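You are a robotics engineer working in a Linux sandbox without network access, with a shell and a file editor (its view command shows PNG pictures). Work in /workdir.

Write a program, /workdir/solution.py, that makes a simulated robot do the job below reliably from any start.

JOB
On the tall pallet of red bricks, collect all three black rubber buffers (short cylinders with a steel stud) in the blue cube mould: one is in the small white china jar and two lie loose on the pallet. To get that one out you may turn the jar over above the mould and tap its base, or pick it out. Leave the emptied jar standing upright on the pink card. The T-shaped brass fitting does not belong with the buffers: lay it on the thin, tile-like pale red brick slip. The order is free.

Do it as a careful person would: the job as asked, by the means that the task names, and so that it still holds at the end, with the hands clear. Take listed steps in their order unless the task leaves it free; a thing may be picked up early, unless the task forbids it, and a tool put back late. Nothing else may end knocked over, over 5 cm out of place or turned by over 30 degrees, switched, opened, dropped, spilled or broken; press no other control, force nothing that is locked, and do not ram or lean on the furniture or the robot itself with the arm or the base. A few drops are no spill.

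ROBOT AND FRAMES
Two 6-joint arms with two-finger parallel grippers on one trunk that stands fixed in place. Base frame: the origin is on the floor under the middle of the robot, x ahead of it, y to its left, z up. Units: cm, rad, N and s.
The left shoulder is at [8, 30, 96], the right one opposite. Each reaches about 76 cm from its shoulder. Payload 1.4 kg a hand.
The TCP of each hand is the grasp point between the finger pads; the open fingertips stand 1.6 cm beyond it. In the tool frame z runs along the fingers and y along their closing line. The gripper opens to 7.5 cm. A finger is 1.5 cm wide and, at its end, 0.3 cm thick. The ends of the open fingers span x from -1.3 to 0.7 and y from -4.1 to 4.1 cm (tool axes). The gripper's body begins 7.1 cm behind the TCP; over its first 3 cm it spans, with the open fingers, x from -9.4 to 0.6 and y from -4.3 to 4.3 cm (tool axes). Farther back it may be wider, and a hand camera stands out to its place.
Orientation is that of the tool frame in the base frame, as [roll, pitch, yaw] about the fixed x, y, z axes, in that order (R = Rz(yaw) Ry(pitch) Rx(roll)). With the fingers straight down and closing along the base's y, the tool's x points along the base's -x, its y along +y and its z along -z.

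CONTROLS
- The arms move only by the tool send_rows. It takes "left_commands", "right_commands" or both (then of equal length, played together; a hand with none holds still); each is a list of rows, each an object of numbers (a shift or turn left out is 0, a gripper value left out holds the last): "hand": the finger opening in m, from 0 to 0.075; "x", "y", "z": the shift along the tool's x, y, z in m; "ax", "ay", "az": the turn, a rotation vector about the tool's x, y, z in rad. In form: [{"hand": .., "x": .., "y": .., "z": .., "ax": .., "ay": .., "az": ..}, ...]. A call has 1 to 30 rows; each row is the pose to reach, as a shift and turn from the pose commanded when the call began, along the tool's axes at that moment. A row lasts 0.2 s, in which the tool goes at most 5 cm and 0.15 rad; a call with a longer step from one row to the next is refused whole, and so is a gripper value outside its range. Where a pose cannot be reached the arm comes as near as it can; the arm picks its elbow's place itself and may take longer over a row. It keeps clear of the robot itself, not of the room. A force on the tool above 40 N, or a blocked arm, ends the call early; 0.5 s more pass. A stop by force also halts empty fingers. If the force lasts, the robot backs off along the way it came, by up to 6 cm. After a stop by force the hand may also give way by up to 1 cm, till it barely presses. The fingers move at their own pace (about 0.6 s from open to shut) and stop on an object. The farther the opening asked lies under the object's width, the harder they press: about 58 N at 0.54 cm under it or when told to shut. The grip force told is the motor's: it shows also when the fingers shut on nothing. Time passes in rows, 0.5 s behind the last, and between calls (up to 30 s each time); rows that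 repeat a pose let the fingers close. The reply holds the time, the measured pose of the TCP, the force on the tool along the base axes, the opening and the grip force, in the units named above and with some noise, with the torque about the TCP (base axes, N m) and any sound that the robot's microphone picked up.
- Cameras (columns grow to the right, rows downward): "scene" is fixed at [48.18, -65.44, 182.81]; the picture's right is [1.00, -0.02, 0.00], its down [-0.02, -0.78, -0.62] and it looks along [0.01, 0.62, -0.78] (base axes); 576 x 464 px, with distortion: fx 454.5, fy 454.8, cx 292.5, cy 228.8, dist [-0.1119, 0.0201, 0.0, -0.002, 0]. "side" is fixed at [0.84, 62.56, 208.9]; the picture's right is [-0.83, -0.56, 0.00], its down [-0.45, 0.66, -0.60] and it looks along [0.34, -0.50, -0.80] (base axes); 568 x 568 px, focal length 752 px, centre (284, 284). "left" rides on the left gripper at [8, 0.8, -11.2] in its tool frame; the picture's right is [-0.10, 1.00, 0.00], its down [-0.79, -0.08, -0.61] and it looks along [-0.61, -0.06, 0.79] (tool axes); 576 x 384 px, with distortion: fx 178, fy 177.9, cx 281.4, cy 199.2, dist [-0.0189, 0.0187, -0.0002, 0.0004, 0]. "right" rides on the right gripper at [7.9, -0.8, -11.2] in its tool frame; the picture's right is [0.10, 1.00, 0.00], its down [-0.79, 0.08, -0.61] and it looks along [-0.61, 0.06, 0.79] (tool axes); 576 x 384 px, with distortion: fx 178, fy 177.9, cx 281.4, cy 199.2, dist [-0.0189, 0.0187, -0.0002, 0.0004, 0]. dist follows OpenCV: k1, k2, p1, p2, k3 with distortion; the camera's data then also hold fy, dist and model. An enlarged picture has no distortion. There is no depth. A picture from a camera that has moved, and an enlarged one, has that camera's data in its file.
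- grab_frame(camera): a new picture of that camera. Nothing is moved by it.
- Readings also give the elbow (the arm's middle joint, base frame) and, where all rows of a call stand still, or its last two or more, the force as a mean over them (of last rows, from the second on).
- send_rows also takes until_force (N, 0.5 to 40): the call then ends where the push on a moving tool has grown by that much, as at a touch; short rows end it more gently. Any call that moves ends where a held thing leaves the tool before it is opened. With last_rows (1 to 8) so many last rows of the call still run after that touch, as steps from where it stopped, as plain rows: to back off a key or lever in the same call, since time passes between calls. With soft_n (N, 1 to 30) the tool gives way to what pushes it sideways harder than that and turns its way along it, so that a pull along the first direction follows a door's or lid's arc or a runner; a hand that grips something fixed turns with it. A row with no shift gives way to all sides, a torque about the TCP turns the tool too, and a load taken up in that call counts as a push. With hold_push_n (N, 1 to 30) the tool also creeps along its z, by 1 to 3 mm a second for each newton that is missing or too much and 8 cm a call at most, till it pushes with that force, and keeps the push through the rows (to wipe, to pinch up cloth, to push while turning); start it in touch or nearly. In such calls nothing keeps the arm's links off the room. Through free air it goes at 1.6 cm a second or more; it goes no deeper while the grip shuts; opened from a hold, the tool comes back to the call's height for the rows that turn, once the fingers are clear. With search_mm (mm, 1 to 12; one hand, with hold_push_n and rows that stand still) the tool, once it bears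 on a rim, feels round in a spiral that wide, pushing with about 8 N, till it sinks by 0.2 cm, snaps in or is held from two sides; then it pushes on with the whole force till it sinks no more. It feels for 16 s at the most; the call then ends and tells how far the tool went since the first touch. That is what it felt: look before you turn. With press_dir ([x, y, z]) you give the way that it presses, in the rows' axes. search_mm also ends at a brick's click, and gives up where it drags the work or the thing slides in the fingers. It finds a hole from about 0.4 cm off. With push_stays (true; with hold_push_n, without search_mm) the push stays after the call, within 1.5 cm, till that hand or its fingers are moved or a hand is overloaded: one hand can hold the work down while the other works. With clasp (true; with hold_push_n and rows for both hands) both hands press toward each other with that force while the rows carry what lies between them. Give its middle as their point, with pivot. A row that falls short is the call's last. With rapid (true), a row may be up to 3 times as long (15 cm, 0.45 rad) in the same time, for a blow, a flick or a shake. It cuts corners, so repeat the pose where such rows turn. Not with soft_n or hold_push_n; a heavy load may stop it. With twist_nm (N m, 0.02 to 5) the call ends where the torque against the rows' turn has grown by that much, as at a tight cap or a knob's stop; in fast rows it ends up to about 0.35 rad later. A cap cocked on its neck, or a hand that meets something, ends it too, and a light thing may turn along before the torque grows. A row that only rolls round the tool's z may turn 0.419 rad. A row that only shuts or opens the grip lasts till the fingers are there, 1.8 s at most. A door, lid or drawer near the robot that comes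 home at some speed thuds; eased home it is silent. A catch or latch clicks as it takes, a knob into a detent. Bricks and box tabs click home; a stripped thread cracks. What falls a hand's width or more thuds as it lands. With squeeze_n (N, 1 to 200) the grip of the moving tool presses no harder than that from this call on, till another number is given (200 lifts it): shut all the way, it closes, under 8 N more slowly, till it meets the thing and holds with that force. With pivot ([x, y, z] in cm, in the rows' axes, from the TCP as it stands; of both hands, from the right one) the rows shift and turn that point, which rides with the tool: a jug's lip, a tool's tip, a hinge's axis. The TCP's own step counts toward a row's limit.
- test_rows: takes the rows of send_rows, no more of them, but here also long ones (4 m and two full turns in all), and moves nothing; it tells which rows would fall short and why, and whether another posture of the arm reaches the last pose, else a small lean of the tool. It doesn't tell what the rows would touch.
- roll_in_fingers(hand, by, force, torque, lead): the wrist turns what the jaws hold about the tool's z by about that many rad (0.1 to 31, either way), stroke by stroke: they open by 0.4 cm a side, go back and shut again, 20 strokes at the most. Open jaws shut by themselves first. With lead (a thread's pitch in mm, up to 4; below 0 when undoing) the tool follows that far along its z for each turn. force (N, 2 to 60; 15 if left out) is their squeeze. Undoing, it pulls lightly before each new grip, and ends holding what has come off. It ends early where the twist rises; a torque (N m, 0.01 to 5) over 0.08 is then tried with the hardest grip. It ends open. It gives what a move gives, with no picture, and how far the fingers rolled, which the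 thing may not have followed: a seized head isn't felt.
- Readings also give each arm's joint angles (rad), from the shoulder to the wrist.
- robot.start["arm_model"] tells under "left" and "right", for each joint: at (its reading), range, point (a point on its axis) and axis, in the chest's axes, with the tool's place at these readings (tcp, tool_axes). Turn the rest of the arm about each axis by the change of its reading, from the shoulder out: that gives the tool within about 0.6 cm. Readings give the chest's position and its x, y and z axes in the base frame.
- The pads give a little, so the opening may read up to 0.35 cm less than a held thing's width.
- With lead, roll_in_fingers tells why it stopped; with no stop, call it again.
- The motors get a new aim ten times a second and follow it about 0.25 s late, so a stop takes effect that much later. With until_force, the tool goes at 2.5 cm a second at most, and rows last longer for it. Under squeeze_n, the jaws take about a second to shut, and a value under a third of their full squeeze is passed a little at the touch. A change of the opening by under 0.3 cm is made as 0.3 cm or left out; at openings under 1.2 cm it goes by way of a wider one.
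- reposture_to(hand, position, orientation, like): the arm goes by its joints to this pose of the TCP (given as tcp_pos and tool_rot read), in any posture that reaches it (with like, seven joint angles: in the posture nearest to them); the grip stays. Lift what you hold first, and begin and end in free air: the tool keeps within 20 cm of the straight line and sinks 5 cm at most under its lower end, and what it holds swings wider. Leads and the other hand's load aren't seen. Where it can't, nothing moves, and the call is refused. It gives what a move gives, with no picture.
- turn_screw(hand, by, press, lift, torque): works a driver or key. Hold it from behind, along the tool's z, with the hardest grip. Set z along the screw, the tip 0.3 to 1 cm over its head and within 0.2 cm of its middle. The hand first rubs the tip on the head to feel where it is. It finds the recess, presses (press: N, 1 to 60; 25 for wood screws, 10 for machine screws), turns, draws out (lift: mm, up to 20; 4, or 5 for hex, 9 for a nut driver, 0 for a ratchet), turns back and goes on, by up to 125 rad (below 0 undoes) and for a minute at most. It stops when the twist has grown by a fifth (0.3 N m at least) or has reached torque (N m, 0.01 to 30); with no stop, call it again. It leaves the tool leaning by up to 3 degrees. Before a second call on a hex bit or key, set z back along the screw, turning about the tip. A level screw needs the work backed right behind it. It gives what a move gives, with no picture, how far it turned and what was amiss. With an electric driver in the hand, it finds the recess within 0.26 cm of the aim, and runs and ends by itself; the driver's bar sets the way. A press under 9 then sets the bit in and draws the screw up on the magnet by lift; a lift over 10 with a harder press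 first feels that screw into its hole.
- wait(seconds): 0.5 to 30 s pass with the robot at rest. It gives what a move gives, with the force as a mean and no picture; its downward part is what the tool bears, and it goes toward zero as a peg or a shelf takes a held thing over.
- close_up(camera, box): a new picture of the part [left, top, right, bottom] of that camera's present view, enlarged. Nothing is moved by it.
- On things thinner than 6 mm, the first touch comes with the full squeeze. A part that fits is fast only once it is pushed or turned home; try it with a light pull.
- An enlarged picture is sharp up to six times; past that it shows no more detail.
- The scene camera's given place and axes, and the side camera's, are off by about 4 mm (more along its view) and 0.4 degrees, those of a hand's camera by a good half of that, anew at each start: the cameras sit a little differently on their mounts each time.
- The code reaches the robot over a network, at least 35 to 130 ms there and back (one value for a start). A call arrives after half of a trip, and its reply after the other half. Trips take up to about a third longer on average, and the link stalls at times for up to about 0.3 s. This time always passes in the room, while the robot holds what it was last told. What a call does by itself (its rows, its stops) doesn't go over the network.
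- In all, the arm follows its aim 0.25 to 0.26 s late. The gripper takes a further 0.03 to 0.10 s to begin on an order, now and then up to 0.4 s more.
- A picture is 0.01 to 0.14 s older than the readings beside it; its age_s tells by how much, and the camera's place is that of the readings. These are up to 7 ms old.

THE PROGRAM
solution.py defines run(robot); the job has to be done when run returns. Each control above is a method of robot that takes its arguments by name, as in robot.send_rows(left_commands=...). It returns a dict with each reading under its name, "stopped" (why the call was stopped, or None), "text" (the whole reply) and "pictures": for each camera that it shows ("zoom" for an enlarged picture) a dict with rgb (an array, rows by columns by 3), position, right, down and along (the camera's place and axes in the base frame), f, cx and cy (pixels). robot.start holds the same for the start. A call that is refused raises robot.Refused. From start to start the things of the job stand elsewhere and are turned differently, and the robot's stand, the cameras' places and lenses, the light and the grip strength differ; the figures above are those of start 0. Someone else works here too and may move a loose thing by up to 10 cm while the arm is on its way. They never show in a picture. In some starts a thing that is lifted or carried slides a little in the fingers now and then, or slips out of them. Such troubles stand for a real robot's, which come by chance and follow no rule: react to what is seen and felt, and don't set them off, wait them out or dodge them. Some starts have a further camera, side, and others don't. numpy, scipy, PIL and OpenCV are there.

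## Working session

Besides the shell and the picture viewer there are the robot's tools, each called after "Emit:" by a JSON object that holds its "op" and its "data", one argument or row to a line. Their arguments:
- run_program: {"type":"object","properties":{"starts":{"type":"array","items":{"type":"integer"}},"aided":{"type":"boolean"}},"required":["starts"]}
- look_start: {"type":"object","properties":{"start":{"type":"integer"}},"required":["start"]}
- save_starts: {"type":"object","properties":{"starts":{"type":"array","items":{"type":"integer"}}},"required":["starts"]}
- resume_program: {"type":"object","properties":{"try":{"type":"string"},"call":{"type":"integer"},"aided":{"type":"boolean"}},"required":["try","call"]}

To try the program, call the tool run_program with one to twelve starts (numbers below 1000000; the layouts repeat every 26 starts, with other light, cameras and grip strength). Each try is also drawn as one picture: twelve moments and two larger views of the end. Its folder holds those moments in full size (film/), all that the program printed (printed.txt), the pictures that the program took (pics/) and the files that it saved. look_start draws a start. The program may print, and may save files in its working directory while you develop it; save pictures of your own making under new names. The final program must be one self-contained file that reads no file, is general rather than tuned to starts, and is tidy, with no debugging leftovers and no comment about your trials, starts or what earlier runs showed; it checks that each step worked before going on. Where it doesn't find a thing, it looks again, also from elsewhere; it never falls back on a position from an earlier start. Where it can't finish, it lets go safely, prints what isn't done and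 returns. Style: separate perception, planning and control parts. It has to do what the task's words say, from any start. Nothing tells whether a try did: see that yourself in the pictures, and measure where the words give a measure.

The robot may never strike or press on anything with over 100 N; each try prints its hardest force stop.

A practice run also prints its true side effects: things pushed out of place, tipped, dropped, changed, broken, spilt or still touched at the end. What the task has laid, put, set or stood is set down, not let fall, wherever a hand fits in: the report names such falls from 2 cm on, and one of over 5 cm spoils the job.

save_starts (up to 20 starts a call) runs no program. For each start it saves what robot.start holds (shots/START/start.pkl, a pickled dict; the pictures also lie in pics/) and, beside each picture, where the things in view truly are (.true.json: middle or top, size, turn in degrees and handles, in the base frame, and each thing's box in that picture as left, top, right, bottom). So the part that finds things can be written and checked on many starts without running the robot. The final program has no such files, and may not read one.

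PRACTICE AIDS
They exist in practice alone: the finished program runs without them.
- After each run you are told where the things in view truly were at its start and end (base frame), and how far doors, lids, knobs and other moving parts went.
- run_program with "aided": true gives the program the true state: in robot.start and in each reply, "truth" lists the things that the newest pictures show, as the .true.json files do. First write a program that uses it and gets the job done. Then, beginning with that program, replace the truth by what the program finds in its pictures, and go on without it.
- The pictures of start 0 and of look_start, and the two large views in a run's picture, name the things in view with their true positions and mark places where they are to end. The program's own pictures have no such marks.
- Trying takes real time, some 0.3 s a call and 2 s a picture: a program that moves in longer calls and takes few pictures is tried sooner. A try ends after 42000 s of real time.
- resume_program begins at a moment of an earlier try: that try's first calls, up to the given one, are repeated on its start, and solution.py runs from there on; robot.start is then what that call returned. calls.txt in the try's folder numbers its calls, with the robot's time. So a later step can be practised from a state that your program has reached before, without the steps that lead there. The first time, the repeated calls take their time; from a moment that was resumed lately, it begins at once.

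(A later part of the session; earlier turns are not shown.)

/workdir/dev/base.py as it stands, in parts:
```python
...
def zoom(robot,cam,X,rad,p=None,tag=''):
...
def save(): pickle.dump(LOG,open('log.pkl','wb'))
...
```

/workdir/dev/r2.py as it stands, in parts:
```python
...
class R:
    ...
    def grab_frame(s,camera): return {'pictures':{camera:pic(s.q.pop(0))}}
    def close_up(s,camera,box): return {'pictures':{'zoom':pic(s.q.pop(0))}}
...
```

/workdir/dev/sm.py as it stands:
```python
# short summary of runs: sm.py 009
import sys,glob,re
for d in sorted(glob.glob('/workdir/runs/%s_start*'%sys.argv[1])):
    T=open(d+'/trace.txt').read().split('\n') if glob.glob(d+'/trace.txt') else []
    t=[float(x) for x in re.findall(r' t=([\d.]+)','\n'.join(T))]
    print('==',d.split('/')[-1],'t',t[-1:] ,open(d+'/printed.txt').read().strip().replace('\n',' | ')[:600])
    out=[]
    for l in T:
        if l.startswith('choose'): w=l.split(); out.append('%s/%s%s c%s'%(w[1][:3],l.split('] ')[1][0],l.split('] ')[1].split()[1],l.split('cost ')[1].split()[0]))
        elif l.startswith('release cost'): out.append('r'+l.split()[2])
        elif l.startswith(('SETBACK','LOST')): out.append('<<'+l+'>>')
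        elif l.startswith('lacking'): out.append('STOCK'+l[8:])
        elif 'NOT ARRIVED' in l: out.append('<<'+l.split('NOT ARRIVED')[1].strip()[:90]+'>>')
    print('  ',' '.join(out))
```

```bash
cd /workdir && ls runs/034_start242/pics | grep png | tail -24 | tr '\n' ' '; ls runs/034_start237/pics | grep png | tail -34 | tr '\n' ' '; cat src/20_models.py | sed -n 1,260p
```

```text
105_zoom.png 107_left.png 108_zoom.png 113_left.png 115_left.png 116_zoom.png 118_left.png 119_zoom.png 124_left.png 125_zoom.png 128_left.png 129_zoom.png 131_left.png 132_zoom.png 134_left.png 135_zoom.png 142_scene.png 144_left.png 147_right.png 149_side.png 151_left.png 155_right.png 158_left.png 161_right.png 105_zoom.png 107_left.png 108_zoom.png 114_left.png 115_zoom.png 118_left.png 119_zoom.png 123_left.png 126_left.png 127_zoom.png 129_left.png 130_zoom.png 132_left.png 133_zoom.png 140_scene.png 142_left.png 145_right.png 149_left.png 151_left.png 152_zoom.png 154_left.png 155_zoom.png 157_left.png 158_zoom.png 163_left.png 165_left.png 166_zoom.png 168_left.png 169_zoom.png 174_left.png 175_zoom.png 177_scene.png 179_left.png 182_right.png # =============================================================================
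# Models of the things and of the hand
# =============================================================================

PALLET_TOP = 94.5
BOARD_WIDTH = 15.5          # of the pallet's free boards in front of the bricks and to their left
BRICK_HEIGHT = 11.2
BRICK_TOP = PALLET_TOP + BRICK_HEIGHT

BUFFER_RADIUS, BUFFER_BODY, BUFFER_HEIGHT, STUD_RADIUS = 1.95, 2.9, 4.8, 0.39
MOULD_HALF, MOULD_INNER, MOULD_FLOOR, MOULD_HEIGHT = 5.8, 5.0, 0.8, 10.8
JAR_HEIGHT, JAR_FLOOR, JAR_MOUTH, JAR_RIM, JAR_BELLY = 6.5, 0.8, 3.4, 3.9, 4.45
JAR_PLAY, JAR_BERTH = 0.9, 5.5      # off the jar's middle: the most for a buffer in it, the least for one outside
TEE_RADIUS, TEE_REACH = 1.05, 2.35
TEE_LENGTH, TEE_WIDTH = 2 * TEE_REACH, TEE_REACH + TEE_RADIUS
CARD_HALF, CARD_HEIGHT = (6.35, 3.8), 0.2
SLIP_HALF, SLIP_HEIGHT = (10.0, 5.6), 1.8
THICK_HALF, THICK_HEIGHT = (11.9, 5.6), 5.7
BEVEL = 0.22                # of a brick's edges


@dataclass
class Part:
    """A convex piece whose outline shows in pictures."""
    points: np.ndarray
    cue: str                # picture cue that is higher inside the outline than outside
    hidden_by: tuple = ()   # other parts that swallow this one's outline
    weight: float = 1.0     # how surely its outline shows
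    facing: np.ndarray = None   # a flat face shows only from this side


@dataclass(eq=False)
class Shape:
    """A kind of thing. Its origin is the middle of its foot."""
    name: str
    level: float            # height of the surface that it stands on
    height: float
    radius: float
    parts: list
    distance: callable      # signed distance of points in its own frame
    symmetry: float = 0.0   # turn about z after which it looks the same; 0 if round
    skin: np.ndarray = None     # points of its surface, if it is ever carried
    usual: object = None        # if this is a toppled form: the usual shape,
    rest: np.ndarray = None     # and the pose of that in this one's frame

    @property
    def kind(self):
        return self.usual or self


@dataclass(eq=False)
class Thing:
    shape: Shape
    pose: np.ndarray
    seen: float = 0.0       # share of its outline that lay in the last pictures
    support: float = 0.0    # share of that which was found there
    spread: float = 1.0     # how far off its place may be
    sure: bool = False      # whether a hand has seen it again since it was found
    tries: int = 0          # failed attempts to move it

    @property
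    def kind(self):
        return self.shape.kind

    @property
    def place(self):
        return self.pose[:3, 3]

    @property
    def middle(self):
        return self.place + self.pose[:3, 2] * self.shape.height / 2

    @property
    def credit(self):
        """How well the last pictures bear it out, allowing for chance matches."""
        unusual = 0.0 if self.shape is self.kind else 0.02 + 0.25 * (1 - self.support)
        return self.support - 0.2 * (1 - self.seen) - unusual

    @property
    def hull(self):
        return apply(self.pose, np.concatenate([part.points for part in self.shape.parts]))

    def distance(self, points):
        T = self.pose.astype(points.dtype)
        return self.shape.distance((points - T[:3, 3]) @ T[:3, :3])


def _buffer_distance(p):
    return np.minimum(cylinder_distance(p, BUFFER_RADIUS, 0, BUFFER_BODY),
                      cylinder_distance(p, STUD_RADIUS, 0, BUFFER_HEIGHT))


def _mould_distance(p):
    return np.maximum(box_distance(p, MOULD_HALF, MOULD_HALF, 0, MOULD_HEIGHT),
                      -box_distance(p, MOULD_INNER, MOULD_INNER, -99, 99))


def _jar_distance(p):
    outer = np.interp(p[..., 2], [0, 3.2, 5.8], [3.0, JAR_BELLY, JAR_RIM])
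    return np.maximum(cylinder_distance(p, outer, 0, JAR_HEIGHT),
                      JAR_MOUTH - np.hypot(p[..., 0], p[..., 1]))


def _tee_distance(p):
    p = p - UP * TEE_RADIUS
    return np.minimum(cylinder_distance(p[..., [1, 2, 0]], TEE_RADIUS, -TEE_REACH, TEE_REACH),
                      cylinder_distance(p[..., [0, 2, 1]], TEE_RADIUS, 0, TEE_REACH))


def _tee_parts():
    """The run lies along x and the branch along y; each ends in a wider socket."""
    def tube(order, radius, start, end):
        return lathe([(radius, start), (radius, end)], 16)[:, order] + UP * TEE_RADIUS
    along_x, along_y = [2, 0, 1], [0, 2, 1]
    tubes = [tube(along_x, 0.87, -1.3, 1.3), tube(along_y, 0.87, 0, 1.3),
             tube(along_x, TEE_RADIUS, 1.3, TEE_REACH), tube(along_x, TEE_RADIUS, -TEE_REACH, -1.3),
             tube(along_y, TEE_RADIUS, 1.3, TEE_REACH)]
    return [Part(t, 'brass', tuple(j for j in range(5) if j != i)) for i, t in enumerate(tubes)]


def _block(name, level, half, height, parts):
    return Shape(name, level, height, float(np.hypot(*half)), parts,
                 lambda p: box_distance(p, *half, 0, height), np.pi)


def _pale_brick(name, half, height):
    top = np.r_[slab(*half, [height - BEVEL]), slab(*np.subtract(half, BEVEL), [height])]
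    body = np.r_[top, top * [1, 1, -1] + UP * height]
    return _block(name, BRICK_TOP, half, height, [Part(top, 'light', facing=UP), Part(body, 'pale', weight=0.4)])


def _toppled(shape, axes, symmetry, *further_parts):
    """A shape as it rests when it is turned about its middle."""
    rest = pose(-axes[:, 2] * shape.height / 2, axes)
    heights = apply(rest, shape.skin)[:, 2]
    rest = shifted(rest, -UP * heights.min())
    parts = [replace(part, points=apply(rest, part.points), facing=None if part.facing is None else axes @ part.facing)
             for part in [*shape.parts, *further_parts]]
    return Shape(shape.name, shape.level, np.ptp(heights), 2.6, parts,
                 lambda p: shape.distance(apply(inverse(rest), p)), symmetry, apply(rest, shape.skin), shape, rest)


BUFFER = Shape('buffer', PALLET_TOP, BUFFER_HEIGHT, BUFFER_RADIUS, [
    Part(lathe([(1.94, BUFFER_BODY - 0.13), (1.94, BUFFER_BODY)]), 'light', facing=UP),
    Part(lathe([(1.94, 0), (1.94, 0.16)]), 'light', facing=-UP),
    Part(lathe([(1.94, 0.16), (1.94, BUFFER_BODY - 0.13)]), 'dark', (0, 1))], _buffer_distance,
    skin=np.r_[lathe([(BUFFER_RADIUS, z) for z in (0, 1.5, BUFFER_BODY)], 16), lathe([(1.1, 0)], 8),
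               [[0, 0, 0], [0, 0, BUFFER_HEIGHT]]])
MOULD = Shape('mould', PALLET_TOP, MOULD_HEIGHT, 8.0, [
    Part(np.r_[slab(MOULD_HALF, MOULD_HALF, [0.4, 10.55], 0.9),
               slab(5.5, 5.5, [0.1, MOULD_HEIGHT], 0.7)], 'blue'),
    Part(slab(MOULD_INNER, MOULD_INNER, [MOULD_HEIGHT], 0.4), 'dark', weight=0.2, facing=UP)],
    _mould_distance, np.pi / 2)
JAR = Shape('jar', PALLET_TOP, JAR_HEIGHT, JAR_BELLY, [
    Part(lathe([(2.88, 0), (3.88, 1.7), (4.32, 2.5), (JAR_BELLY, 3.3), (4.36, 4.1), (4.14, 4.8), (3.8, 5.6)]),
         'light', (1,)),
    Part(lathe([(3.8, 5.85), (3.96, 6.2), (3.75, JAR_HEIGHT)]), 'light', (0,)),
    Part(lathe([(JAR_MOUTH, 6.4)]), 'dark', weight=0.3, facing=UP)], _jar_distance,
    skin=lathe([(2.9, 0), (JAR_BELLY, 3.0), (JAR_RIM, JAR_HEIGHT)], 20))
TEE = Shape('tee', PALLET_TOP, 2 * TEE_RADIUS, 2.6, _tee_parts(), _tee_distance, 2 * np.pi,
            np.concatenate([part.points[::2] for part in _tee_parts()[2:]]))
CARD = _block('card', PALLET_TOP, CARD_HALF, CARD_HEIGHT, [Part(slab(*CARD_HALF, [CARD_HEIGHT]), 'pink', facing=UP)])
SLIP = _pale_brick('slip', SLIP_HALF, SLIP_HEIGHT)
THICK_BRICK = _pale_brick('thick brick', THICK_HALF, THICK_HEIGHT)
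# The stack's origin is its front left corner; it reaches back along x and to the right.
STACK = Shape('stack', PALLET_TOP, BRICK_HEIGHT, 200.0, [],
              lambda p: box_distance(p - [50, -50, 0], 50, 50, 0, BRICK_HEIGHT))
PALLET = Shape('pallet', PALLET_TOP, 0.0, 200.0, [], lambda p: p[..., 2])
FLAT = (PALLET, CARD, SLIP)     # surfaces that things are set down on

STUD = Part(lathe([(STUD_RADIUS, BUFFER_BODY), (STUD_RADIUS, BUFFER_HEIGHT)], 8), 'light', (0, 2), 0.5)
LYING_BUFFER = _toppled(BUFFER, about(1, np.pi / 2), 2 * np.pi, STUD)
TEE_ON_BRANCH = _toppled(TEE, about(0, -np.pi / 2), np.pi)
TEE_ON_END = _toppled(TEE, about(1, np.pi / 2), 2 * np.pi)
TOPPLED = {BUFFER: [LYING_BUFFER], TEE: [TEE_ON_BRANCH, TEE_ON_END]}


def holds(vessel, thing):
    """Whether the thing is inside the mould or the jar."""
    if thing.kind not in (BUFFER, TEE):
        return False
    x, y, _ = apply(inverse(vessel.pose), thing.middle[None])[0]
    if vessel.shape is MOULD:
        return max(abs(x), abs(y)) < MOULD_INNER
    return vessel.shape is JAR and np.hypot(x, y) < JAR_MOUTH


def overlap(one, other):
    """Whether two things are too near each other to stand side by side."""
    least = JAR_BERTH if {one.kind, other.kind} == {JAR, BUFFER} else 0.7 * max(one.shape.radius, other.shape.radius)
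    return (one.shape in FLAT) == (other.shape in FLAT) and np.linalg.norm(one.place - other.place) < least


# A finger in the tool frame, as cross-sections: z, its -x edge, its thickness.
FINGER_EDGE = 0.65
FINGER_SECTIONS = np.array([[1.6, -0.6, 0.3], [0.0, -1.9, 0.6], [-1.4, -3.0, 1.0],
                            [-2.85, -4.2, 1.45], [-4.05, -5.8, 1.8], [-5.0, -7.9, 2.1],
                            [-5.5, -9.4, 2.25], [-7.0, -9.4, 2.25]])
PAD_AHEAD = 0.55            # how far ahead of the TCP the tips of tilted fingers grip
HAND_AXIS = -4.4            # tool x of the wrist's roll axis


def hand_blocks(opening):
    """Convex pieces of the hand (tool frame) that can hide things from its camera."""
    finger = np.array([[x, y, z] for z, edge, thick in FINGER_SECTIONS
                       for x in (FINGER_EDGE + 0.1, edge) for y in (-0.15, thick + 0.15)])
    finger[:, 1] += opening / 2
    finger[:, 2] += 0.15
    body = np.r_[slab(5.2, 4.8, [-8.8, -6.8]), lathe([(3.0, -14.0)], 12)] + [HAND_AXIS, 0, 0]
    return [finger, finger * [1, -1, 1], body]


def finger_points(opening):
    """Points on the edges and faces of both fingers (tool frame)."""
    heights = np.r_[np.arange(1.6, -6.0, -0.6), -7.0]
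    edges, thicks = (np.interp(-heights, -FINGER_SECTIONS[:, 0], FINGER_SECTIONS[:, k]) for k in (1, 2))
    finger = np.array([[x, opening / 2 + y, z] for z, edge, thick in zip(heights, edges, thicks)
                       for x, y in ((FINGER_EDGE, thick), (edge, thick), (FINGER_EDGE, 0), (edge, 0),
                                    ((FINGER_EDGE + edge) / 2, thick))])
    return np.r_[finger, finger * [1, -1, 1]]


def finger_outline(opening):
    """Points of both fingers' outline as their hand's camera sees it (tool frame), and which way is out."""
    inner = [(-0.5, 0.03, 1.4), (-1.0, 0.06, 1.1), (-3.2, 0.1, -1.55)]
    outer = [(0.55, 0.39, 1.4), (0.55, 0.82, -1.0), (0.55, 1.7, -3.1)]
    edges = [np.r_[np.linspace(a, b, 6, endpoint=False), np.linspace(b, c, 8)] for a, b, c in (inner, outer)]
    points, outward = np.concatenate(edges) + [0, opening / 2, 0], np.repeat([[0, -1, 0], [0, 1, 0]], 14, 0)
    return np.r_[points, points * [1, -1, 1]], np.r_[outward, -outward]


# Balls (x, y, z, radius) that fill the hand's rail, motors, camera stalk and camera.
HAND_BALLS = np.array(
    [[x, y, -7.9, 0.95] for x in np.linspace(-8.6, -0.2, 7) for y in np.linspace(-3.5, 3.5, 6)
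     if abs(x - HAND_AXIS) > 4 or abs(y) > 3]
    + [[HAND_AXIS, 0, z, 3.0] for z in (-11.0, -13.5, -16.0, -18.5)] + [[-9.0, 0, -16.6, 3.2]]
    + [[x, 0, -12.1, 1.0] for x in np.arange(-1, 7.5, 1.2)]
    + [[8.7, y, -12.1, 1.6] for y in (-0.8, 0.8)])
LINK_RADIUS = 3.8
```

```bash
cd /workdir && cat src/50_planning.py
```

```text
# =============================================================================
# Planning
# =============================================================================

CLASH = 10.0                # cost of a pose that all but touches something or is at the end of the reach
RULED_OUT = 1000.0
HOVER = 9.0                 # how far the empty hand stays above a grip or a release when it travels


@dataclass
class Way:
    """A key pose of the tool and the way up from it. The fields may hold many ways.

    For each cm that it rises, the pivot moves aside by drift, and the tool tilts
    outward about it, along the bearing, by rate.
    """
    key: np.ndarray
    pivot: np.ndarray
    bearing: np.ndarray
    drift: np.ndarray
    rate: np.ndarray

    def through(self, heights):
        heights = np.asarray(heights, float)
        swing = about(2, self.bearing)[..., None, :, :]
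        tilt = swing @ about(1, -self.rate[..., None] * heights) @ np.swapaxes(swing, -1, -2)
        rise = (UP + self.drift)[..., None, :] * heights[:, None]
        pivot, key = self.pivot[..., None, :], self.key[..., None, :, :]
        return pose(pivot + rise + rotate(tilt, key[..., :3, 3] - pivot), tilt @ key[..., :3, :3])

    def at(self, height):
        return self.through([height])[0]

    def between(self, start, end):
        return self.through(np.linspace(start, end, int(abs(end - start)) + 2))

    def up_from(self, tool, height):
        """Poses that lead up to a height alongside this way, from a pose that is near it."""
        tools = self.between(min(tool[2, 3] - self.key[2, 3], height), height)
        return shifted(tools[1:], tool[:3, 3] - tools[0, :3, 3])

    def select(self, index):
        return Way(*(values[index, ...] for values in vars(self).values()))


@dataclass(eq=False)
class Grip:
    """A way of taking a thing: the fingertips come down to a point of it and close there."""
    point: tuple            # in the thing's frame
    width: float
    opening: float
    squeeze: float
    heading: float = None   # of the tool in the thing's frame; None if the thing is round
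    cost: float = 0.0
    rise: float = 0.0       # of the point for each rad of tilt beyond 30 degrees
    give: float = 0.5       # how much nearer than the width the fingers may come

    def is_on(self, opening):
        """Whether shut fingers that stand this far apart have the thing between them."""
        return max(0.15, self.width - self.give) < opening < self.width + 0.7


def _across(point, width, quarters, give=0.5, cost=0.0):
    """Grips from the given quarter turns: with ample room beside the fingers, or with little."""
    return [Grip(point, width, min(width + room, 7.0), 60, k * np.pi / 2, cost + tightness, give=give)
            for room, tightness in ((2.4, 0.0), (1.3, 1.2)) for k in quarters]


def _socket_grips():
    """Grips on one end of the tee, for where there is no room on both sides of it."""
    return [grip for k in range(3) for grip in
            _across(about(2, k * np.pi / 2) @ [2.1, 0, 0.3], 2 * TEE_RADIUS, [k + 2], cost=5.0)]


GRIPS = {
    BUFFER: [Grip((0, 0, BUFFER_BODY + 0.2), 2 * STUD_RADIUS, 2.4, 60),
             Grip((0, 0, BUFFER_BODY + 0.45), 2 * STUD_RADIUS, 1.7, 60, cost=2.0)],
    JAR: [Grip((0, side * (JAR_MOUTH + JAR_RIM) / 2, JAR_HEIGHT - 2.4), JAR_RIM - JAR_MOUTH, 3.0, 35, rise=1.7)
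          for side in (-1, 1)],
    TEE: _across((0, 0.2, 0.3), TEE_LENGTH, (1, 3)) + _across((0, 0.65, 0.3), TEE_WIDTH, (0, 2)) + _socket_grips(),
    LYING_BUFFER: (_across((-0.9, 0, 0.6), 2 * BUFFER_RADIUS, (0, 2), give=1.2)
                   + _across((0, 0, 0.6), BUFFER_HEIGHT, (1, 3), give=2.6)),
    TEE_ON_BRANCH: _across((0, 0, 1.2), TEE_LENGTH, (1, 3)) + _across((0, 0, 0.6), 2 * TEE_RADIUS, (0, 2), 0.7),
    TEE_ON_END: _across((0, 0.65, 1.2), TEE_WIDTH, (0, 2)) + _across((0, 0.2, 1.2), 2 * TEE_RADIUS, (1, 3), 0.7),
}


@dataclass
class Site:
    """Where a kind of thing is set down, in the frame of the thing that receives it."""
    shape: Shape
    floor: float
    half: tuple             # how far off the site's middle it may be aimed
    bounds: tuple           # how far off it may come to rest
    lean: float             # how far it may lean when it is let go
    lift: float             # how high above the floor it may be let go
    raised: float           # how high it is lifted from where it stood
    lowered: float          # from how high it comes down to the site
    mouth: float = np.inf   # how high above the floor it has to pass through the site's middle

    def bears(self, target, thing):
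        """Whether a thing rests within the site; the tee has to lie flat."""
        off = apply(inverse(target.pose), thing.place[None])[0] - UP * self.floor
        return (np.abs(off) < [*self.bounds, 1.0]).all() and thing.shape.usual is not TEE


SITES = {
    BUFFER: Site(MOULD, MOULD_FLOOR, (2.8, 2.8), (5.0, 5.0), 50 * DEG, 6.0, HOVER, 12.0, MOULD_HEIGHT - MOULD_FLOOR),
    JAR: Site(CARD, CARD_HEIGHT, (2.0, 0.3), (4.2, 2.0), 10 * DEG, 0.0, 3.0, 3.0),
    TEE: Site(SLIP, SLIP_HEIGHT, (5.8, 2.2), (9.0, 4.6), 55 * DEG, 1.0, HOVER, 5.0),
}


def bearable(cost, thing):
    """Whether a plan will do; after failed tries also one in which the hand grazes something."""
    return cost < 2 * CLASH * min(1 + thing.tries, 3)


def heading_of(axes):
    return np.arctan2(-axes[..., 0, 1], axes[..., 1, 1])


class Planner:
    """Finds poses and paths for one arm in the world.

    as_read turns true tool poses into those that the arm has to be told.
    """

    GRASP_BOX = np.array([[-60, 60], [0, 80], [0, 2.6]]) * DEG

    def __init__(self, kinematics, as_read, world):
        self.kinematics, self.as_read, self.world = kinematics, as_read, world

    def crowding(self, tools, opening, load=None, skip=None, room=0.0, landing=False):
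        """For each run of tool poses (n x k), the cost of passing close to the solids.

        load holds the points of what is carried, in the tool frame. room is
        wanted on top of the usual gaps, for each of the k poses. In a landing,
        fingers and load may touch the flat surfaces.
        """
        fingers = finger_points(opening)
        links = self.kinematics.place(self.kinematics.joints(tools)[0])[1]
        elbow, wrist = links[..., 1:2, :], links[..., 2:3, :]
        groups = [(apply(tools, HAND_BALLS[:, :3]), HAND_BALLS[:, 3], 1.8),
                  (wrist + np.array([[0], [0.25], [0.5]]) * (elbow - wrist), LINK_RADIUS, 2.5),
                  (apply(tools, fingers), 0.0, 1.1 - 0.1 * fingers[:, 2])]
        if load is not None:
            groups.append((apply(tools, load[..., None, :, :]), 0.0, 0.8))
        cost, room = np.zeros(len(tools)), np.reshape(room, (-1, 1))
        for solid in self.world.solids:
            flat, worst = solid.shape in FLAT, np.zeros(len(tools))
            for points, radii, wanted in groups[:2] if flat and landing else groups:
                bounds = points.reshape(-1, 3)
                nearest = np.clip(solid.middle, bounds.min(0), bounds.max(0))
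                if solid is not skip and np.linalg.norm(nearest - solid.middle) < solid.shape.radius + 10:
                    gaps = (solid.distance(points.astype(np.float32)) - radii) / (wanted + room / (1 + flat))
                    worst = np.maximum(worst, 1 - gaps.min((-1, -2)))
            cost += CLASH * (worst ** 3 + (worst > 1))
        if load is not None and self.world.stack:    # keep the load over the pallet
            middles = apply(inverse(self.world.stack.pose), groups[-1][0].mean(-2))
            cost += 0.2 * np.maximum(-middles[..., 0].min(-1) - (BOARD_WIDTH - 5), 0) ** 2
        return cost

    def way_cost(self, way, height, cost, opening, load, skip, flare=0.0):
        """The given costs of many ways, plus those of reach and crowding; flare is room wanted higher up."""
        shares = np.array([0, 0.12, 0.3, 0.5, 0.7, 1])
        tools = way.through(height * shares)
        cost = cost + CLASH * self.kinematics.strain(self.as_read(tools)).max(-1) ** 3 + 8 * way.rate
        chosen = np.argsort(cost)[:240]
        chosen = chosen[cost[chosen] < 3 * CLASH]
        cost += RULED_OUT
        if len(chosen):
            room = flare * ramp(shares, 0.1, 0.6)
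            cost[chosen] += self.crowding(tools[chosen], opening, load[chosen], skip, room, landing=True) - RULED_OUT
        return cost

    def grasps(self, thing, grip, choices):
        """Ways to grip a thing; each choice is a heading off the bearing, a tilt and the way's rate."""
        swerve, tilt, rate = choices.T
        bearing = np.full(len(choices), self.kinematics.bearing(thing.place))
        yaw = bearing + swerve if grip.heading is None else np.full(len(choices), yaw_of(thing.pose))
        heading = yaw + (grip.heading or 0.0)
        tips = (FINGER_SECTIONS[0, 0] * np.cos(tilt) + FINGER_EDGE * np.sin(tilt)
                + grip.rise * np.maximum(tilt - 30 * DEG, 0))
        centre = (thing.place + rotate(about(2, yaw), grip.point)
                  - PAD_AHEAD * about(2, heading)[..., 0] + UP * tips[:, None])
        retreat = 1.0 if thing.place[2] > BRICK_TOP - 1 else 0.0    # up there the arm cannot reach straight above it
        return Way(pose(centre, tool_axes(heading, tilt)), thing.middle + 0 * centre, bearing,
                   -retreat * about(2, bearing)[..., 0], rate)

    def grasp_costs(self, thing, grip, choices):
        way = self.grasps(thing, grip, choices)
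        load = apply(inverse(way.key) @ thing.pose, thing.shape.skin)
        cost = grip.cost + 0.8 * choices[:, 0] ** 2 + (0.3 + grip.rise) * choices[:, 1]
        return self.way_cost(way, HOVER, cost, grip.opening, load, thing)

    def releases(self, shape, held, grip, choices):
        """Ways to set down a thing that has the pose held in the tool frame.

        Each choice is its place on the site, the heading off the bearing, its
        two leans, its height over the floor, and the way's retreat and rate.
        """
        x, y, swerve, pitch, sideways, lift, retreat, rate = choices.T
        site = SITES[shape.kind]
        target = self.world.one(site.shape)
        spot = apply(target.pose, np.c_[x, y, 0 * x + site.floor])
        bearing = self.kinematics.bearing(spot)
        level = np.swapaxes(held[..., :3, :3], -1, -2)
        axes = (about(2, bearing + swerve) @ about(1, -pitch) @ about(0, sideways)
                @ about(2, -heading_of(level)) @ level)
        turned, fingers = pose(np.zeros(3), axes), finger_points(grip.opening)
        middle = apply(turned @ held, UP[None] * shape.height / 2)[:, 0]
        lowest = np.minimum(apply(turned @ held, shape.skin)[..., 2].min(-1),
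                            apply(turned, fingers[fingers[:, 2] > 0])[..., 2].min(-1) - 0.15)
        key = pose(spot - np.c_[middle[:, :2], lowest - lift], axes)
        drift = ((target.place - spot) * [1, 1, 0] / (site.mouth - lift[:, None])
                 - retreat[:, None] * about(2, bearing)[..., 0])
        return Way(key, key[:, :3, 3] + middle, bearing, drift, rate)

    def release_costs(self, thing, held, grip, choices):
        shape, site = thing.shape, SITES[thing.kind]
        target = self.world.one(site.shape)
        way = self.releases(shape, held, grip, choices)
        fall = np.maximum(way.pivot[:, 2] - (target.place[2] + site.floor + shape.height / 2), 0)
        leaning = np.arccos(np.clip((way.key @ held)[:, 2, 2], -1, 1))
        cost = 0.6 * choices[:, 2] ** 2 + fall * np.minimum(0.7 + 0.25 * fall, 1.3)
        if shape.usual is TEE:      # taken on end, it has to lean so far that it settles flat
            cost += 3 * CLASH * ramp(leaning, 65 * DEG, 30 * DEG) ** 3
        else:
            cost += 2.3 * (leaning / site.lean) ** 2
        if site.shape is not MOULD:
            cost += 1.5 * ((choices[:, :2] / np.maximum(site.half, 1.5)) ** 2).sum(1)
        elif len(self.world.contents(target)) < 2:      # keep the near side free for those to come
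            off = way.pivot[:, :2] - target.place[:2]
            ahead = off @ about(2, self.kinematics.bearing(target.place))[:2, 0]
            cost += 0.5 * (8 - ahead - np.linalg.norm(off, axis=1))
        load = apply(held, shape.skin) + np.zeros((len(choices), 1, 1))
        return self.way_cost(way, max(site.lowered, 6.0), cost, grip.opening, load, thing, flare=1.2)

    @staticmethod
    def release_box(site):
        reach = np.array([*site.half, 60 * DEG, site.lean, site.lean])
        return np.r_[np.c_[-reach, reach], [[0, site.lift], [-0.1, 0.7 if site.lift else 0.1], [0, 2.6 * DEG]]]

    def plan_transfer(self, thing, grip, near=None):
        """The best choice of a grasp together with its release, and the cost of both."""
        def cost(choices):
            total = self.grasp_costs(thing, grip, choices[:, :3])
            ok = total < RULED_OUT
            if ok.any():
                held = inverse(self.grasps(thing, grip, choices[ok, :3]).key) @ thing.pose
                total[ok] += self.release_costs(thing, held, grip, choices[ok, 3:])
            return np.where(ok, total, RULED_OUT + total)

        return search(cost, *np.r_[self.GRASP_BOX, self.release_box(SITES[thing.kind])].T,
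                      rounds=16 if near is None else 28, near=near)

    def plan_release(self, thing, held, grip, near=None):
        return search(lambda choices: self.release_costs(thing, held, grip, choices),
                      *self.release_box(SITES[thing.kind]).T, count=160, rounds=28 if near is None else 14, near=near)

    def plan_path(self, start, end, opening, load=None):
        """Tool poses from start to end, arched as far as needed to pass clear of the solids.

        They come in two runs: the second is the end of a long path that lies close to something.
        """
        first, last = (self.kinematics.joints(T)[0] for T in (start, end))
        stages = np.sin(np.linspace(0, np.pi / 2, 29)[1:-1]) ** 2

        def poses(arches, shares):
            angles = first + shares[:, None] * (last - first) + np.zeros((len(arches), 1, 1))
            angles[..., 1:4] += arches[:, None] * np.sin(np.pi * shares)[:, None] ** 0.6
            angles[..., 2] = np.maximum(angles[..., 2], min(first[2], last[2], self.kinematics.crook + 0.4))
            return self.kinematics.nearest(angles)

        def cost(arches):
            tools = poses(arches, stages[2:-2:2])
            return self.crowding(tools, opening, load, room=2.5) + 4 * (arches ** 2).sum(1)

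        arch = np.zeros((1, 3))
        if cost(arch)[0] > 0.3:
            arch = search(cost, [-0.7, -0.5, -0.6], [0, 0.8, 0.2], count=40, rounds=6, near=arch[0])[0][None]
        path = np.r_[poses(arch, stages)[0], [end]]
        roomy = np.flatnonzero((self.crowding(path[:, None], opening, load, room=2.5) < 0.25)
                               & (np.linalg.norm((path - start)[:, :3, 3], axis=1) > 8))
        return np.split(path, [roomy[-1] + 1 if len(roomy) else len(path)])
```

```bash
cd /workdir && python - <<'EOF'
from PIL import Image
ims=[Image.open(f'runs/034_start{s}/pics/{n}.png').convert('RGB').resize((576,384)) for s,ns in ((242,('129_zoom','132_zoom','135_zoom')),(237,('127_zoom','130_zoom','133_zoom'))) for n in ns]
W=Image.new('RGB',(576*3,768))
for i,im in enumerate(ims): W.paste(im,(576*(i%3),384*(i//3)))
W.save('v/a.png')
EOF
cat src/60_control.py; sed -n 108,126p runs/034_start237/calls.txt
```

```text
# =============================================================================
# Control
# =============================================================================

BRISK, GENTLE = (3.5, 0.12), (1.0, 0.04)    # most that a row shifts and turns
ROWS_PER_CALL = 30
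PLAY = np.array([0.2, 0.5, 0.45, 0.35, 0.3, 0.3]) * DEG     # by which friction holds each joint back
SAG_LIMIT = 1.3 * DEG
FULL_OPENING = 7.5
FIXED_CAMERA_SPREAD = np.r_[[0.5] * 3, [0.5 * DEG] * 3]


def photograph(robot, camera, gains, masks=(), offset=0.0, focus=None, radius=0.0):
    """A camera's whole view, and an enlarged one of a ball about a point if that is in it."""
    views = [View(robot.grab_frame(camera=camera)['pictures'][camera], gains, masks, offset)]
    if focus is not None:
        (pixel,), (depth,) = views[0].project(focus[None])
        half = max(radius * views[0].focal[0] / max(depth, 5.0), 40)
        low, high = np.maximum(pixel - half, 0), np.minimum(pixel + half, views[0].size)
        if depth > 1 and (high - low).min() > half:
            reply = robot.close_up(camera=camera, box=[int(v) for v in (*low, *high)])
            views.append(View(reply['pictures']['zoom'], gains, masks, offset))
    return views


def rows_through(poses, pace):
    """Poses along a path, one for each row, that start and end slowly."""
    steps = np.array([difference(b, a) for a, b in zip(poses, poses[1:])])
    lengths = np.maximum(np.linalg.norm(steps[:, :3], axis=1) / pace[0],
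                         np.linalg.norm(steps[:, 3:], axis=1) / pace[1])
    marks = np.r_[0, np.cumsum(lengths + 1e-6)]
    shares = np.linspace(0, 1, int(np.ceil(1.3 * marks[-1])) + 1)[1:]
    shares -= 0.3 * np.sin(2 * np.pi * shares) / (2 * np.pi)
    places = np.minimum(np.interp(shares * marks[-1], marks, np.arange(len(marks))), len(steps) - 1e-9)
    return [nudged(poses[int(at)], steps[int(at)] * (at % 1)) for at in places]


def rows_within_limits(start, aims):
    """The aims, with more of them put in where a step is too long for one row."""
    rows = []
    for last, aim in zip([start, *aims], aims):
        step = difference(aim, last)
        count = int(max(np.linalg.norm(step[:3]) / 4.8, np.linalg.norm(step[3:]) / 0.145)) + 1
        rows += [nudged(last, step * (k + 1) / count) for k in range(count)]
    return rows


class Arm:
    """One arm with its hand and camera. Poses given to it are true ones, as the camera tells them."""

    def __init__(self, robot, side):
        start = robot.start
        self.robot, self.side = robot, side
        self.kinematics = Kinematics(start['arm_model'][side], np.array(start['chest position']))
        self.gains = white_balance(start['pictures'][side]['rgb'])
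        self.note(start)
        self.aim = self.reading
        self.lead = np.zeros(6)     # the share of each joint's aim that only overcomes friction
        self.sag_limit = SAG_LIMIT  # of the share that makes up for weight
        self.astray = False         # whether a call has fallen short, so that the aim is only guessed
        self.error = np.zeros(6)    # true less read pose, in axes that turn with the arm's base
        self.camera_offset = np.zeros(3)    # from its given place, in the tool frame
        self.looked_from = None
        self.load = None
        self.way = None             # by which the hand has come down among the things

    def note(self, reply):
        self.reading = pose(reply[f'{self.side}_tcp_pos'],
                            Rotation.from_euler('xyz', reply[f'{self.side}_tool_rot']).as_matrix())
        self.opening = reply[f'{self.side}_gripper_width']

    def corrected(self, tools, sign):
        swing = about(2, self.kinematics.bearing(tools[..., :3, 3]))
        R = swing @ turn(sign * self.error[3:]) @ np.swapaxes(swing, -1, -2)
        return pose(tools[..., :3, 3] + sign * swing @ self.error[:3], R @ tools[..., :3, :3])

    def as_read(self, tools):
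        return self.corrected(tools, -1)

    @property
    def tool(self):
        return self.corrected(self.reading, 1)

    def station(self, bearing, reach, height, tilt):
        """A tool pose that looks outward along a bearing from the arm's base; the tilt is in degrees."""
        return pose(self.kinematics.base * [1, 1, 0] + about(2, bearing) @ [reach, 0, height],
                    tool_axes(bearing, tilt * DEG))

    def send(self, aims, opening=None, **options):
        """Play rows; False if the call was cut short."""
        rows = []
        for aim in aims:
            step = inverse(self.aim) @ aim
            rows.append(dict(zip(('x', 'y', 'z', 'ax', 'ay', 'az'),
                                 map(float, np.r_[step[:3, 3] / 100, turn_of(step[:3, :3])]))))
            if opening is not None:
                rows[-1]['hand'] = opening / 100
        reply = self.robot.send_rows(**{f'{self.side}_commands': rows}, **options)
        self.note(reply)
        short = 'out of reach' in reply['text']
        played = not reply['stopped'] and (not short or aims[-1] is self.aim)
        self.aim = aims[-1]
        if not played:
            self.reckon_afresh()
        self.astray |= short
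        return played

    def reckon_afresh(self):
        """Take the arm to be commanded to where it is."""
        self.aim, self.lead, self.astray = self.reading, np.zeros(6), False

    def follow(self, tools, pace=GENTLE, opening=None):
        """Move through poses, aiming beyond them by what the joints lose to friction and weight."""
        goals = np.array(rows_through([self.reading, *self.as_read(np.array(tools))], pace))
        now, aimed = self.kinematics.joints(np.array([self.reading, self.aim]))[0]
        angles = self.kinematics.joints(goals)[0]
        sag, leads = np.clip(aimed - now - self.lead, -self.sag_limit, self.sag_limit), []
        self.sag_limit = np.maximum(np.abs(sag), SAG_LIMIT)
        for step in np.diff(angles, axis=0, prepend=now[None]):
            self.lead = np.clip(self.lead + 4 * step, -PLAY, PLAY)
            leads.append(self.lead + sag)
        aims = rows_within_limits(self.aim, self.kinematics.nearest(angles + leads))
        return all(self.send(aims[i:i + ROWS_PER_CALL], opening) for i in range(0, len(aims), ROWS_PER_CALL))

    def pause(self):
        self.note(self.robot.wait(seconds=1.0))

    def set_fingers(self, opening, **options):
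        self.send([self.aim] * 2, opening, **options)

    def hand_pieces(self):
        return [apply(self.reading, block) for block in hand_blocks(self.opening)]

    def pieces(self):
        """Convex pieces of the arm and the hand, which hide things from the fixed cameras."""
        joints = self.kinematics.place(self.kinematics.joints(self.reading)[0])[1]
        ball = LINK_RADIUS * lathe([(0.7, -1.1), (1.3, 0), (0.7, 1.1)], 8)
        return self.hand_pieces() + [np.r_[a + ball, b + ball] for a, b in zip(joints, joints[1:])]

    def calibrate_camera(self):
        """Measure where the camera sits on the hand; the fingers have to be open."""
        view = photograph(self.robot, self.side, self.gains, focus=self.reading[:3, 3], radius=5.5)[-1]
        self.camera_offset = mounting_error(view, self.reading, self.opening)
        say('camera offset', self.side, self.camera_offset)

    def sight(self, focus=None):
        """Pictures from the hand, and how far off the hand's pose may be in them."""
        point = None if focus is None else apply(self.reading @ inverse(self.tool), focus.middle[None])[0]
        radius = focus and focus.shape.radius + 2.5
        offset = self.reading[:3, :3] @ self.camera_offset
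        views = photograph(self.robot, self.side, self.gains, self.hand_pieces(), offset, point, radius)
        spread = np.r_[[1.0] * 3, [3.5 * DEG] * 3]
        if self.looked_from is not None:
            moved = difference(self.reading, self.looked_from)
            spread *= min(0.6, 0.2 + 0.015 * np.linalg.norm(moved[:3]) + 0.2 * np.linalg.norm(moved[3:]))
        return Sight(views, self.reading, difference(self.tool, self.reading)), spread

    def adopt(self, sight):
        """Take over the pose error that was found in a sight."""
        swing = about(2, self.kinematics.bearing(self.reading[:3, 3]))
        self.error = (sight.error.reshape(2, 3) @ swing).ravel()
        self.looked_from = self.reading


108 324.7 s send_rows
109 324.8 s grab_frame
110 324.8 s close_up
111 326.6 s send_rows
112 326.7 s grab_frame
113 326.8 s close_up
114 328.1 s send_rows
115 330.0 s send_rows
116 331.6 s wait
117 334.4 s send_rows
118 339.1 s send_rows
119 339.2 s grab_frame
120 342.6 s send_rows
121 342.6 s grab_frame
122 345.3 s send_rows
123 347.4 s send_rows
124 347.5 s grab_frame
125 379.7 s send_rows
126 382.9 s send_rows
```

View /workdir/v/a.png

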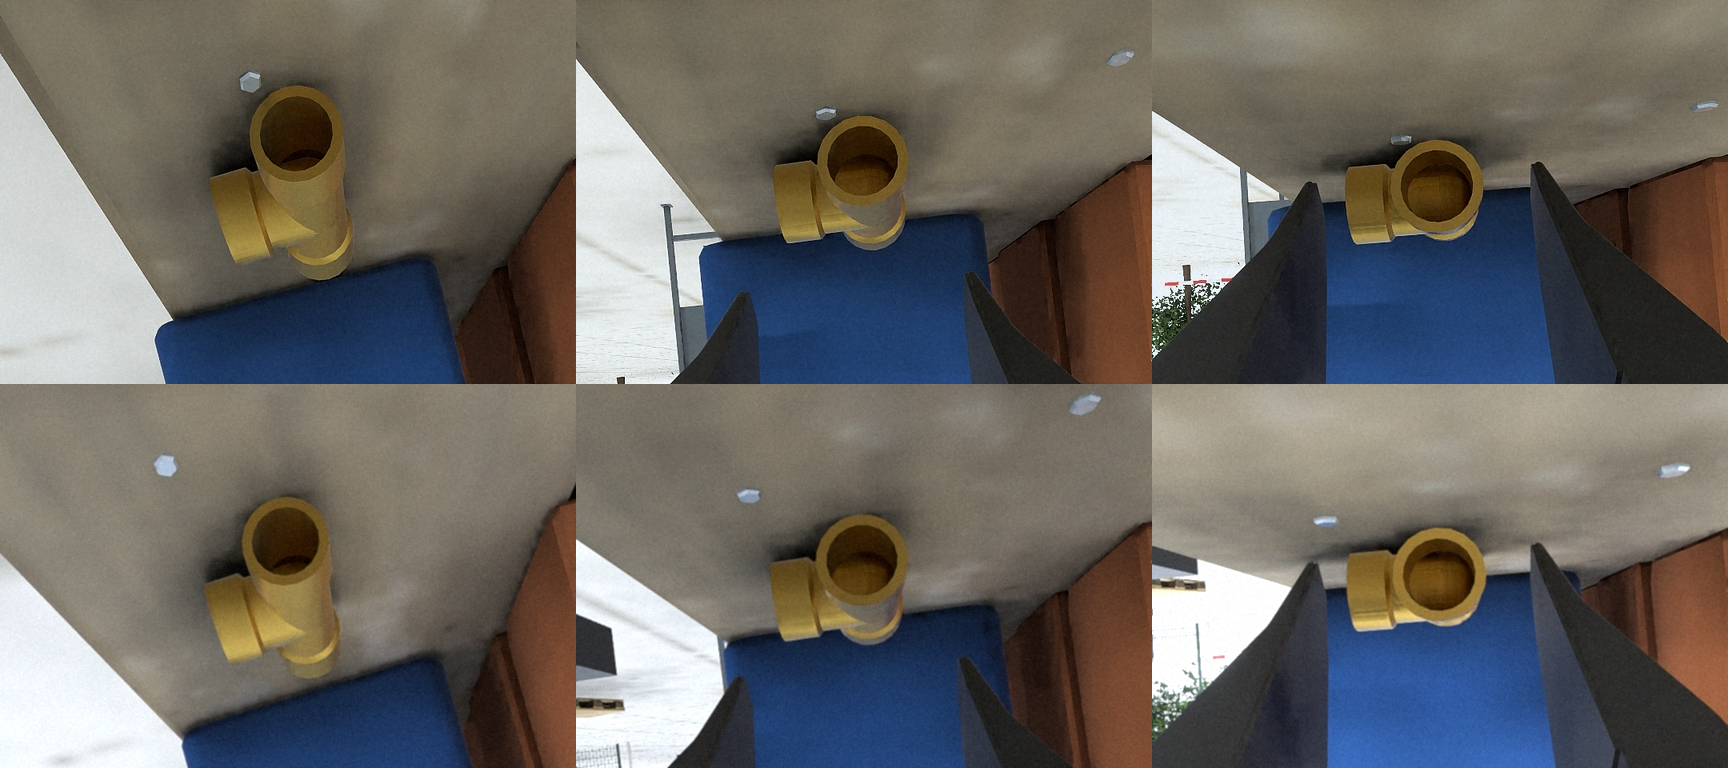

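```bash
cd /workdir && grep -h "tee/" <(python dev/sm.py 021; python dev/sm.py 026) | sed 's/.*\(tee\/\)/\1/' | cut -c1-200; python dev/sm.py 021 | grep -A1 "start143\|start146" | cut -c1-700
cat > solution.py <<'EOF'
import numpy as np
from scipy.spatial.transform import Rotation
def run(robot):
    r = robot.start
    def show(r):
        g = robot.grab_frame(camera='left')
        t = [x for x in g.get('truth', []) if 'tee' in str(x)]
        print(r['left_tcp_pos'], r['left_gripper_width'], r['left_finger_force'], r['stopped'], [(x.get('middle'), x.get('turn')) for x in t] if t and isinstance(t[0], dict) else t)
        robot.close_up(camera='left', box=[220, 130, 340, 250])
    show(r)
    for k in range(4):
        R = Rotation.from_euler('xyz', r['left_tool_rot']).as_matrix()
        d = R.T @ [0, 0, 0.008]
        r = robot.send_rows(left_commands=[dict(x=d[0]*i, y=d[1]*i, z=d[2]*i) for i in (1, 2, 3)])
        show(r)
EOF
```

```text
tee/l5 c2.3 r2.2 r1.7 STOCK[]
tee/l2 c8.0 r1.3 r1.1 <<left hand out of reach, approached as far as the arm can: row 3 (row 3: the arm is stretch>> <<left hand out of reach, approached as far as the arm can: row 1 (row 1: the arm i
tee/l0 c2.8 r2.1 r1.8 <<left hand out of reach, approached as far as the arm can: row 2 (row 2: the arm is stretch>> <<SETBACK place the arm was stopped on its way>> <<left hand out of reach, approach
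tee/l5 c2.5 r1.9 r1.9 STOCK[]
tee/l0 c3.5 r2.4 r2.3 STOCK[]
tee/l2 c6.5 r2.4 r2.1 STOCK[]
tee/r1 c1.8 r1.6 r1.1 STOCK[]
tee/l1 c3.4 r2.9 r2.5 STOCK[]
tee/l0 c6.8 r2.1 r1.8 STOCK[]
tee/r1 c1.8 r0.8 r0.7 STOCK[]
tee/l1 c3.6 r2.9 r2.9 STOCK[]
tee/r0 c1.1 r0.1 r0.1 r0.0 <<stopped in row 3 (right hand): the held thing left the tool; the commanded pose is now the>> <<LOST tee [ 62.62 -25.31 114.94] 0.0>> <<SETBACK place it slipped out of the 
tee/l5 c3.7 r4.0 r3.4 STOCK[]
tee/l7 c8.0 r5.2 r4.7 STOCK[]
tee/l1 c3.1 r2.9 r2.4 STOCK[]
tee/l1 c3.6 r3.3 r2.9 STOCK[]
tee/l4 c3.0 r2.8 r2.5 STOCK[]
tee/l1 c3.5 r3.3 r2.7 STOCK[]
tee/l3 c5.2 r0.7 r0.5 STOCK[]
tee/l5 c1.5 r1.2 r0.9 STOCK[]
tee/l5 c3.1 r2.4 r1.9 STOCK[]
tee/l0 c3.3 r3.4 r2.7 <<SETBACK place it is off its site>> r3.1 r2.8 STOCK[]
tee/l5 c4.1 r4.1 r3.6 STOCK[]
tee/l0 c1.7 r1.3 r1.0 STOCK[]
== 021_start143 t [414.9] pick: it slipped out of the fingers | transfer: the tee is not in its place | Done.
   STOCK[] buf/r0 c9.1 r6.4 r5.9 jar/r1 c1.1 r0.0 r0.0 <<right hand out of reach, approached as far as the arm can: row 1 (row 1: joint 4 at its en>> buf/l0 c3.5 r3.0 r2.9 buf/l0 c5.2 r4.8 r4.9 tee/l1 c3.0 <<stopped in row 12 (left hand): the held thing left the tool; the commanded pose is now the>> <<LOST tee [ 51.71  18.6  104.76] 0.0>> <<SETBACK pick it slipped out of the fingers>> <<SETBACK transfer the tee is not in its place>> STOCK[] tee/l0 c6.8 r2.1 r1.8 STOCK[]
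--
== 021_start146 t [383.1] place: it slipped out of the fingers | transfer: the tee is not in its place | Done.
   STOCK[] buf/r0 c4.2 r3.1 r3.2 jar/r0 c0.8 r0.0 r0.0 buf/l0 c5.5 r4.6 r4.3 buf/l0 c5.9 r5.6 r5.5 tee/r0 c1.1 r0.1 r0.1 r0.0 <<stopped in row 3 (right hand): the held thing left the tool; the commanded pose is now the>> <<LOST tee [ 62.62 -25.31 114.94] 0.0>> <<SETBACK place it slipped out of the fingers>> <<SETBACK transfer the tee is not in its place>> STOCK[]
```

Emit:
{"op": "resume_program", "data": {
  "try": "034_start242",
  "call": 116,
  "aided": true
}}

```text
start 242: the program ran to its end; ended at 326 s after 14 calls; force stops 0; side effects: none; picture: runs/035_start242/film.png
truly, at the start (base frame, cm): rubber buffer middle [49.3, -11.4, 97.7], turned 94.0 degrees; empty cube mould middle [46.9, 5.7, 99.9], turned 9.0 degrees; rubber buffer middle [44.7, 26.7, 96.9], turned 91.0 degrees; rubber buffer middle [52.2, 25.9, 96.9], turned -72.0 degrees; sugar bowl middle [49.3, -11.4, 97.7], turned 94.0 degrees; index card middle [48.7, -25.0, 94.6], turned -66.0 degrees; brass tee middle [45.5, 17.7, 95.5], turned 101.0 degrees; brick slip middle [68.6, -1.5, 106.6], turned 156.0 degrees; facing brick middle [67.1, 14.0, 100.0], turned -176.0 degrees; facing brick middle [69.6, -25.5, 100.0], turned -176.0 degrees; facing brick middle [70.5, -32.1, 100.1], turned -176.0 degrees; facing brick middle [69.1, -19.0, 100.1], turned -176.0 degrees; facing brick middle [67.2, 7.3, 100.0], turned -176.0 degrees; facing brick middle [70.6, -38.7, 100.1], turned -176.0 degrees; facing brick middle [68.9, -12.4, 100.1], turned -176.0 degrees
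truly, at the end (base frame, cm): rubber buffer middle [49.1, 8.7, 97.7], turned 91.0 degrees; empty cube mould middle [46.9, 5.7, 99.9], turned 9.0 degrees; rubber buffer middle [49.9, 3.2, 97.7], turned 92.0 degrees; rubber buffer middle [45.7, 4.9, 97.7], turned -68.0 degrees; sugar bowl middle [48.8, -24.9, 98.0], turned 69.0 degrees; index card middle [48.7, -25.0, 94.6], turned -66.0 degrees; brass tee middle [44.1, 17.5, 95.5], turned 101.0 degrees; brick slip middle [68.6, -1.5, 106.6], turned 156.0 degrees; facing brick middle [67.1, 14.0, 100.0], turned -176.0 degrees; facing brick middle [67.2, 7.3, 100.0], turned -176.0 degrees; facing brick middle [68.1, 0.8, 100.1], turned -176.0 degrees; facing brick middle [68.2, -5.8, 100.1], turned -176.0 degrees; facing brick middle [68.9, -12.4, 100.1], turned -176.0 degrees; facing brick middle [69.4, -18.5, 108.5], turned -174.0 degrees; facing brick middle [70.5, -32.1, 100.1], turned -176.0 degrees; facing brick middle [69.6, -25.5, 100.0], turned -176.0 degrees
[45.68, 18.2, 96.64] 3.28 59.1 None [(None, None)]
[45.46, 18.21, 98.08] 3.28 59.4 None [(None, None)]
[45.4, 18.26, 100.13] 3.28 59.2 None [(None, None)]
[45.47, 18.14, 102.92] 3.28 58.5 None [(None, None)]
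[45.45, 18.2, 105.84] 0.0 43.8 stopped in row 3 (left hand): the held thing left the tool; the commanded pose is now the measured one [(None, None)]
```

```bash
cd /workdir && cp dev/final_034.py solution.py && ls runs/035_start242/pics | grep zoom.png | tail -5 && python - <<'EOF'
from PIL import Image
import glob
fs=sorted(glob.glob('runs/035_start242/pics/*zoom.png'))[-5:]
W=Image.new('RGB',(340*5,340))
for i,f in enumerate(fs): W.paste(Image.open(f).convert('RGB').resize((340,340)),(340*i,0))
W.save('v/a.png')
EOF
```

```text
139_zoom.png
142_zoom.png
145_zoom.png
148_zoom.png
152_zoom.png
```

View /workdir/v/a.png

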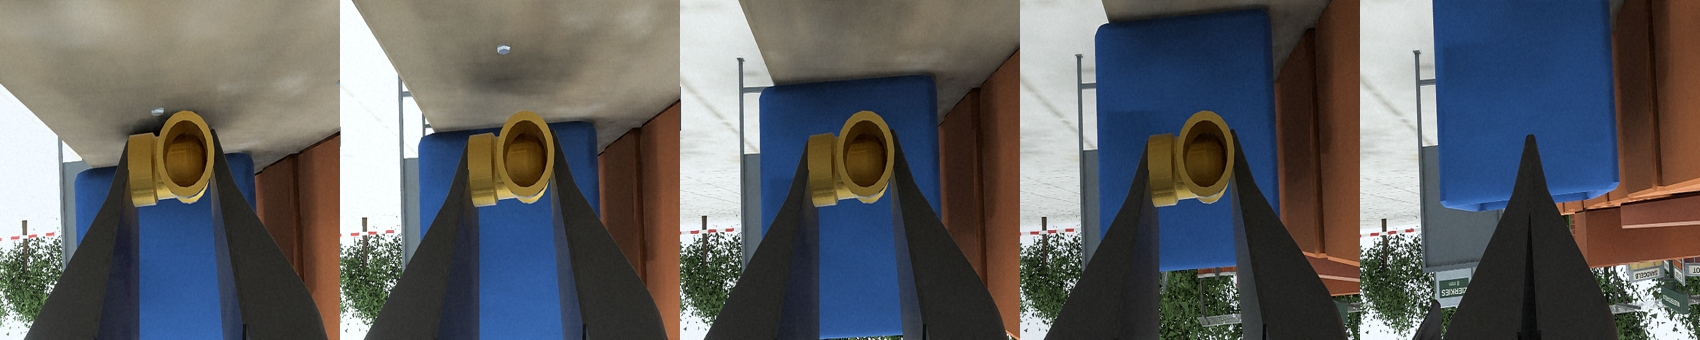

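```bash
cd /workdir && cmp solution.py runs/034_start242/solution.py && echo same; python - <<'EOF'
from PIL import Image
W=Image.new('RGB',(1500,400))
for i,s in enumerate((238,241,243)):
    im=Image.open(f'runs/034_start{s}/film.png').convert('RGB')
    import glob
    f=sorted(glob.glob(f'runs/034_start{s}/film/*'))
    if i==0: print([x.split('/')[-1] for x in f])
    g=sorted(glob.glob(f'runs/034_start{s}/pics/*scene.png'))[-1]
    W.paste(Image.open(g).convert('RGB').crop((230,110,480,310)).resize((500,400),Image.LANCZOS),(500*i,0))
W.save('v/a.png')
EOF
```

```text
same
['00_0s.png', '01_5s.png', '02_49s.png', '03_66s.png', '04_79s.png', '05_127s.png', '06_142s.png', '07_184s.png', '08_209s.png', '09_249s.png', '10_329s.png', '11_357s.png']
```

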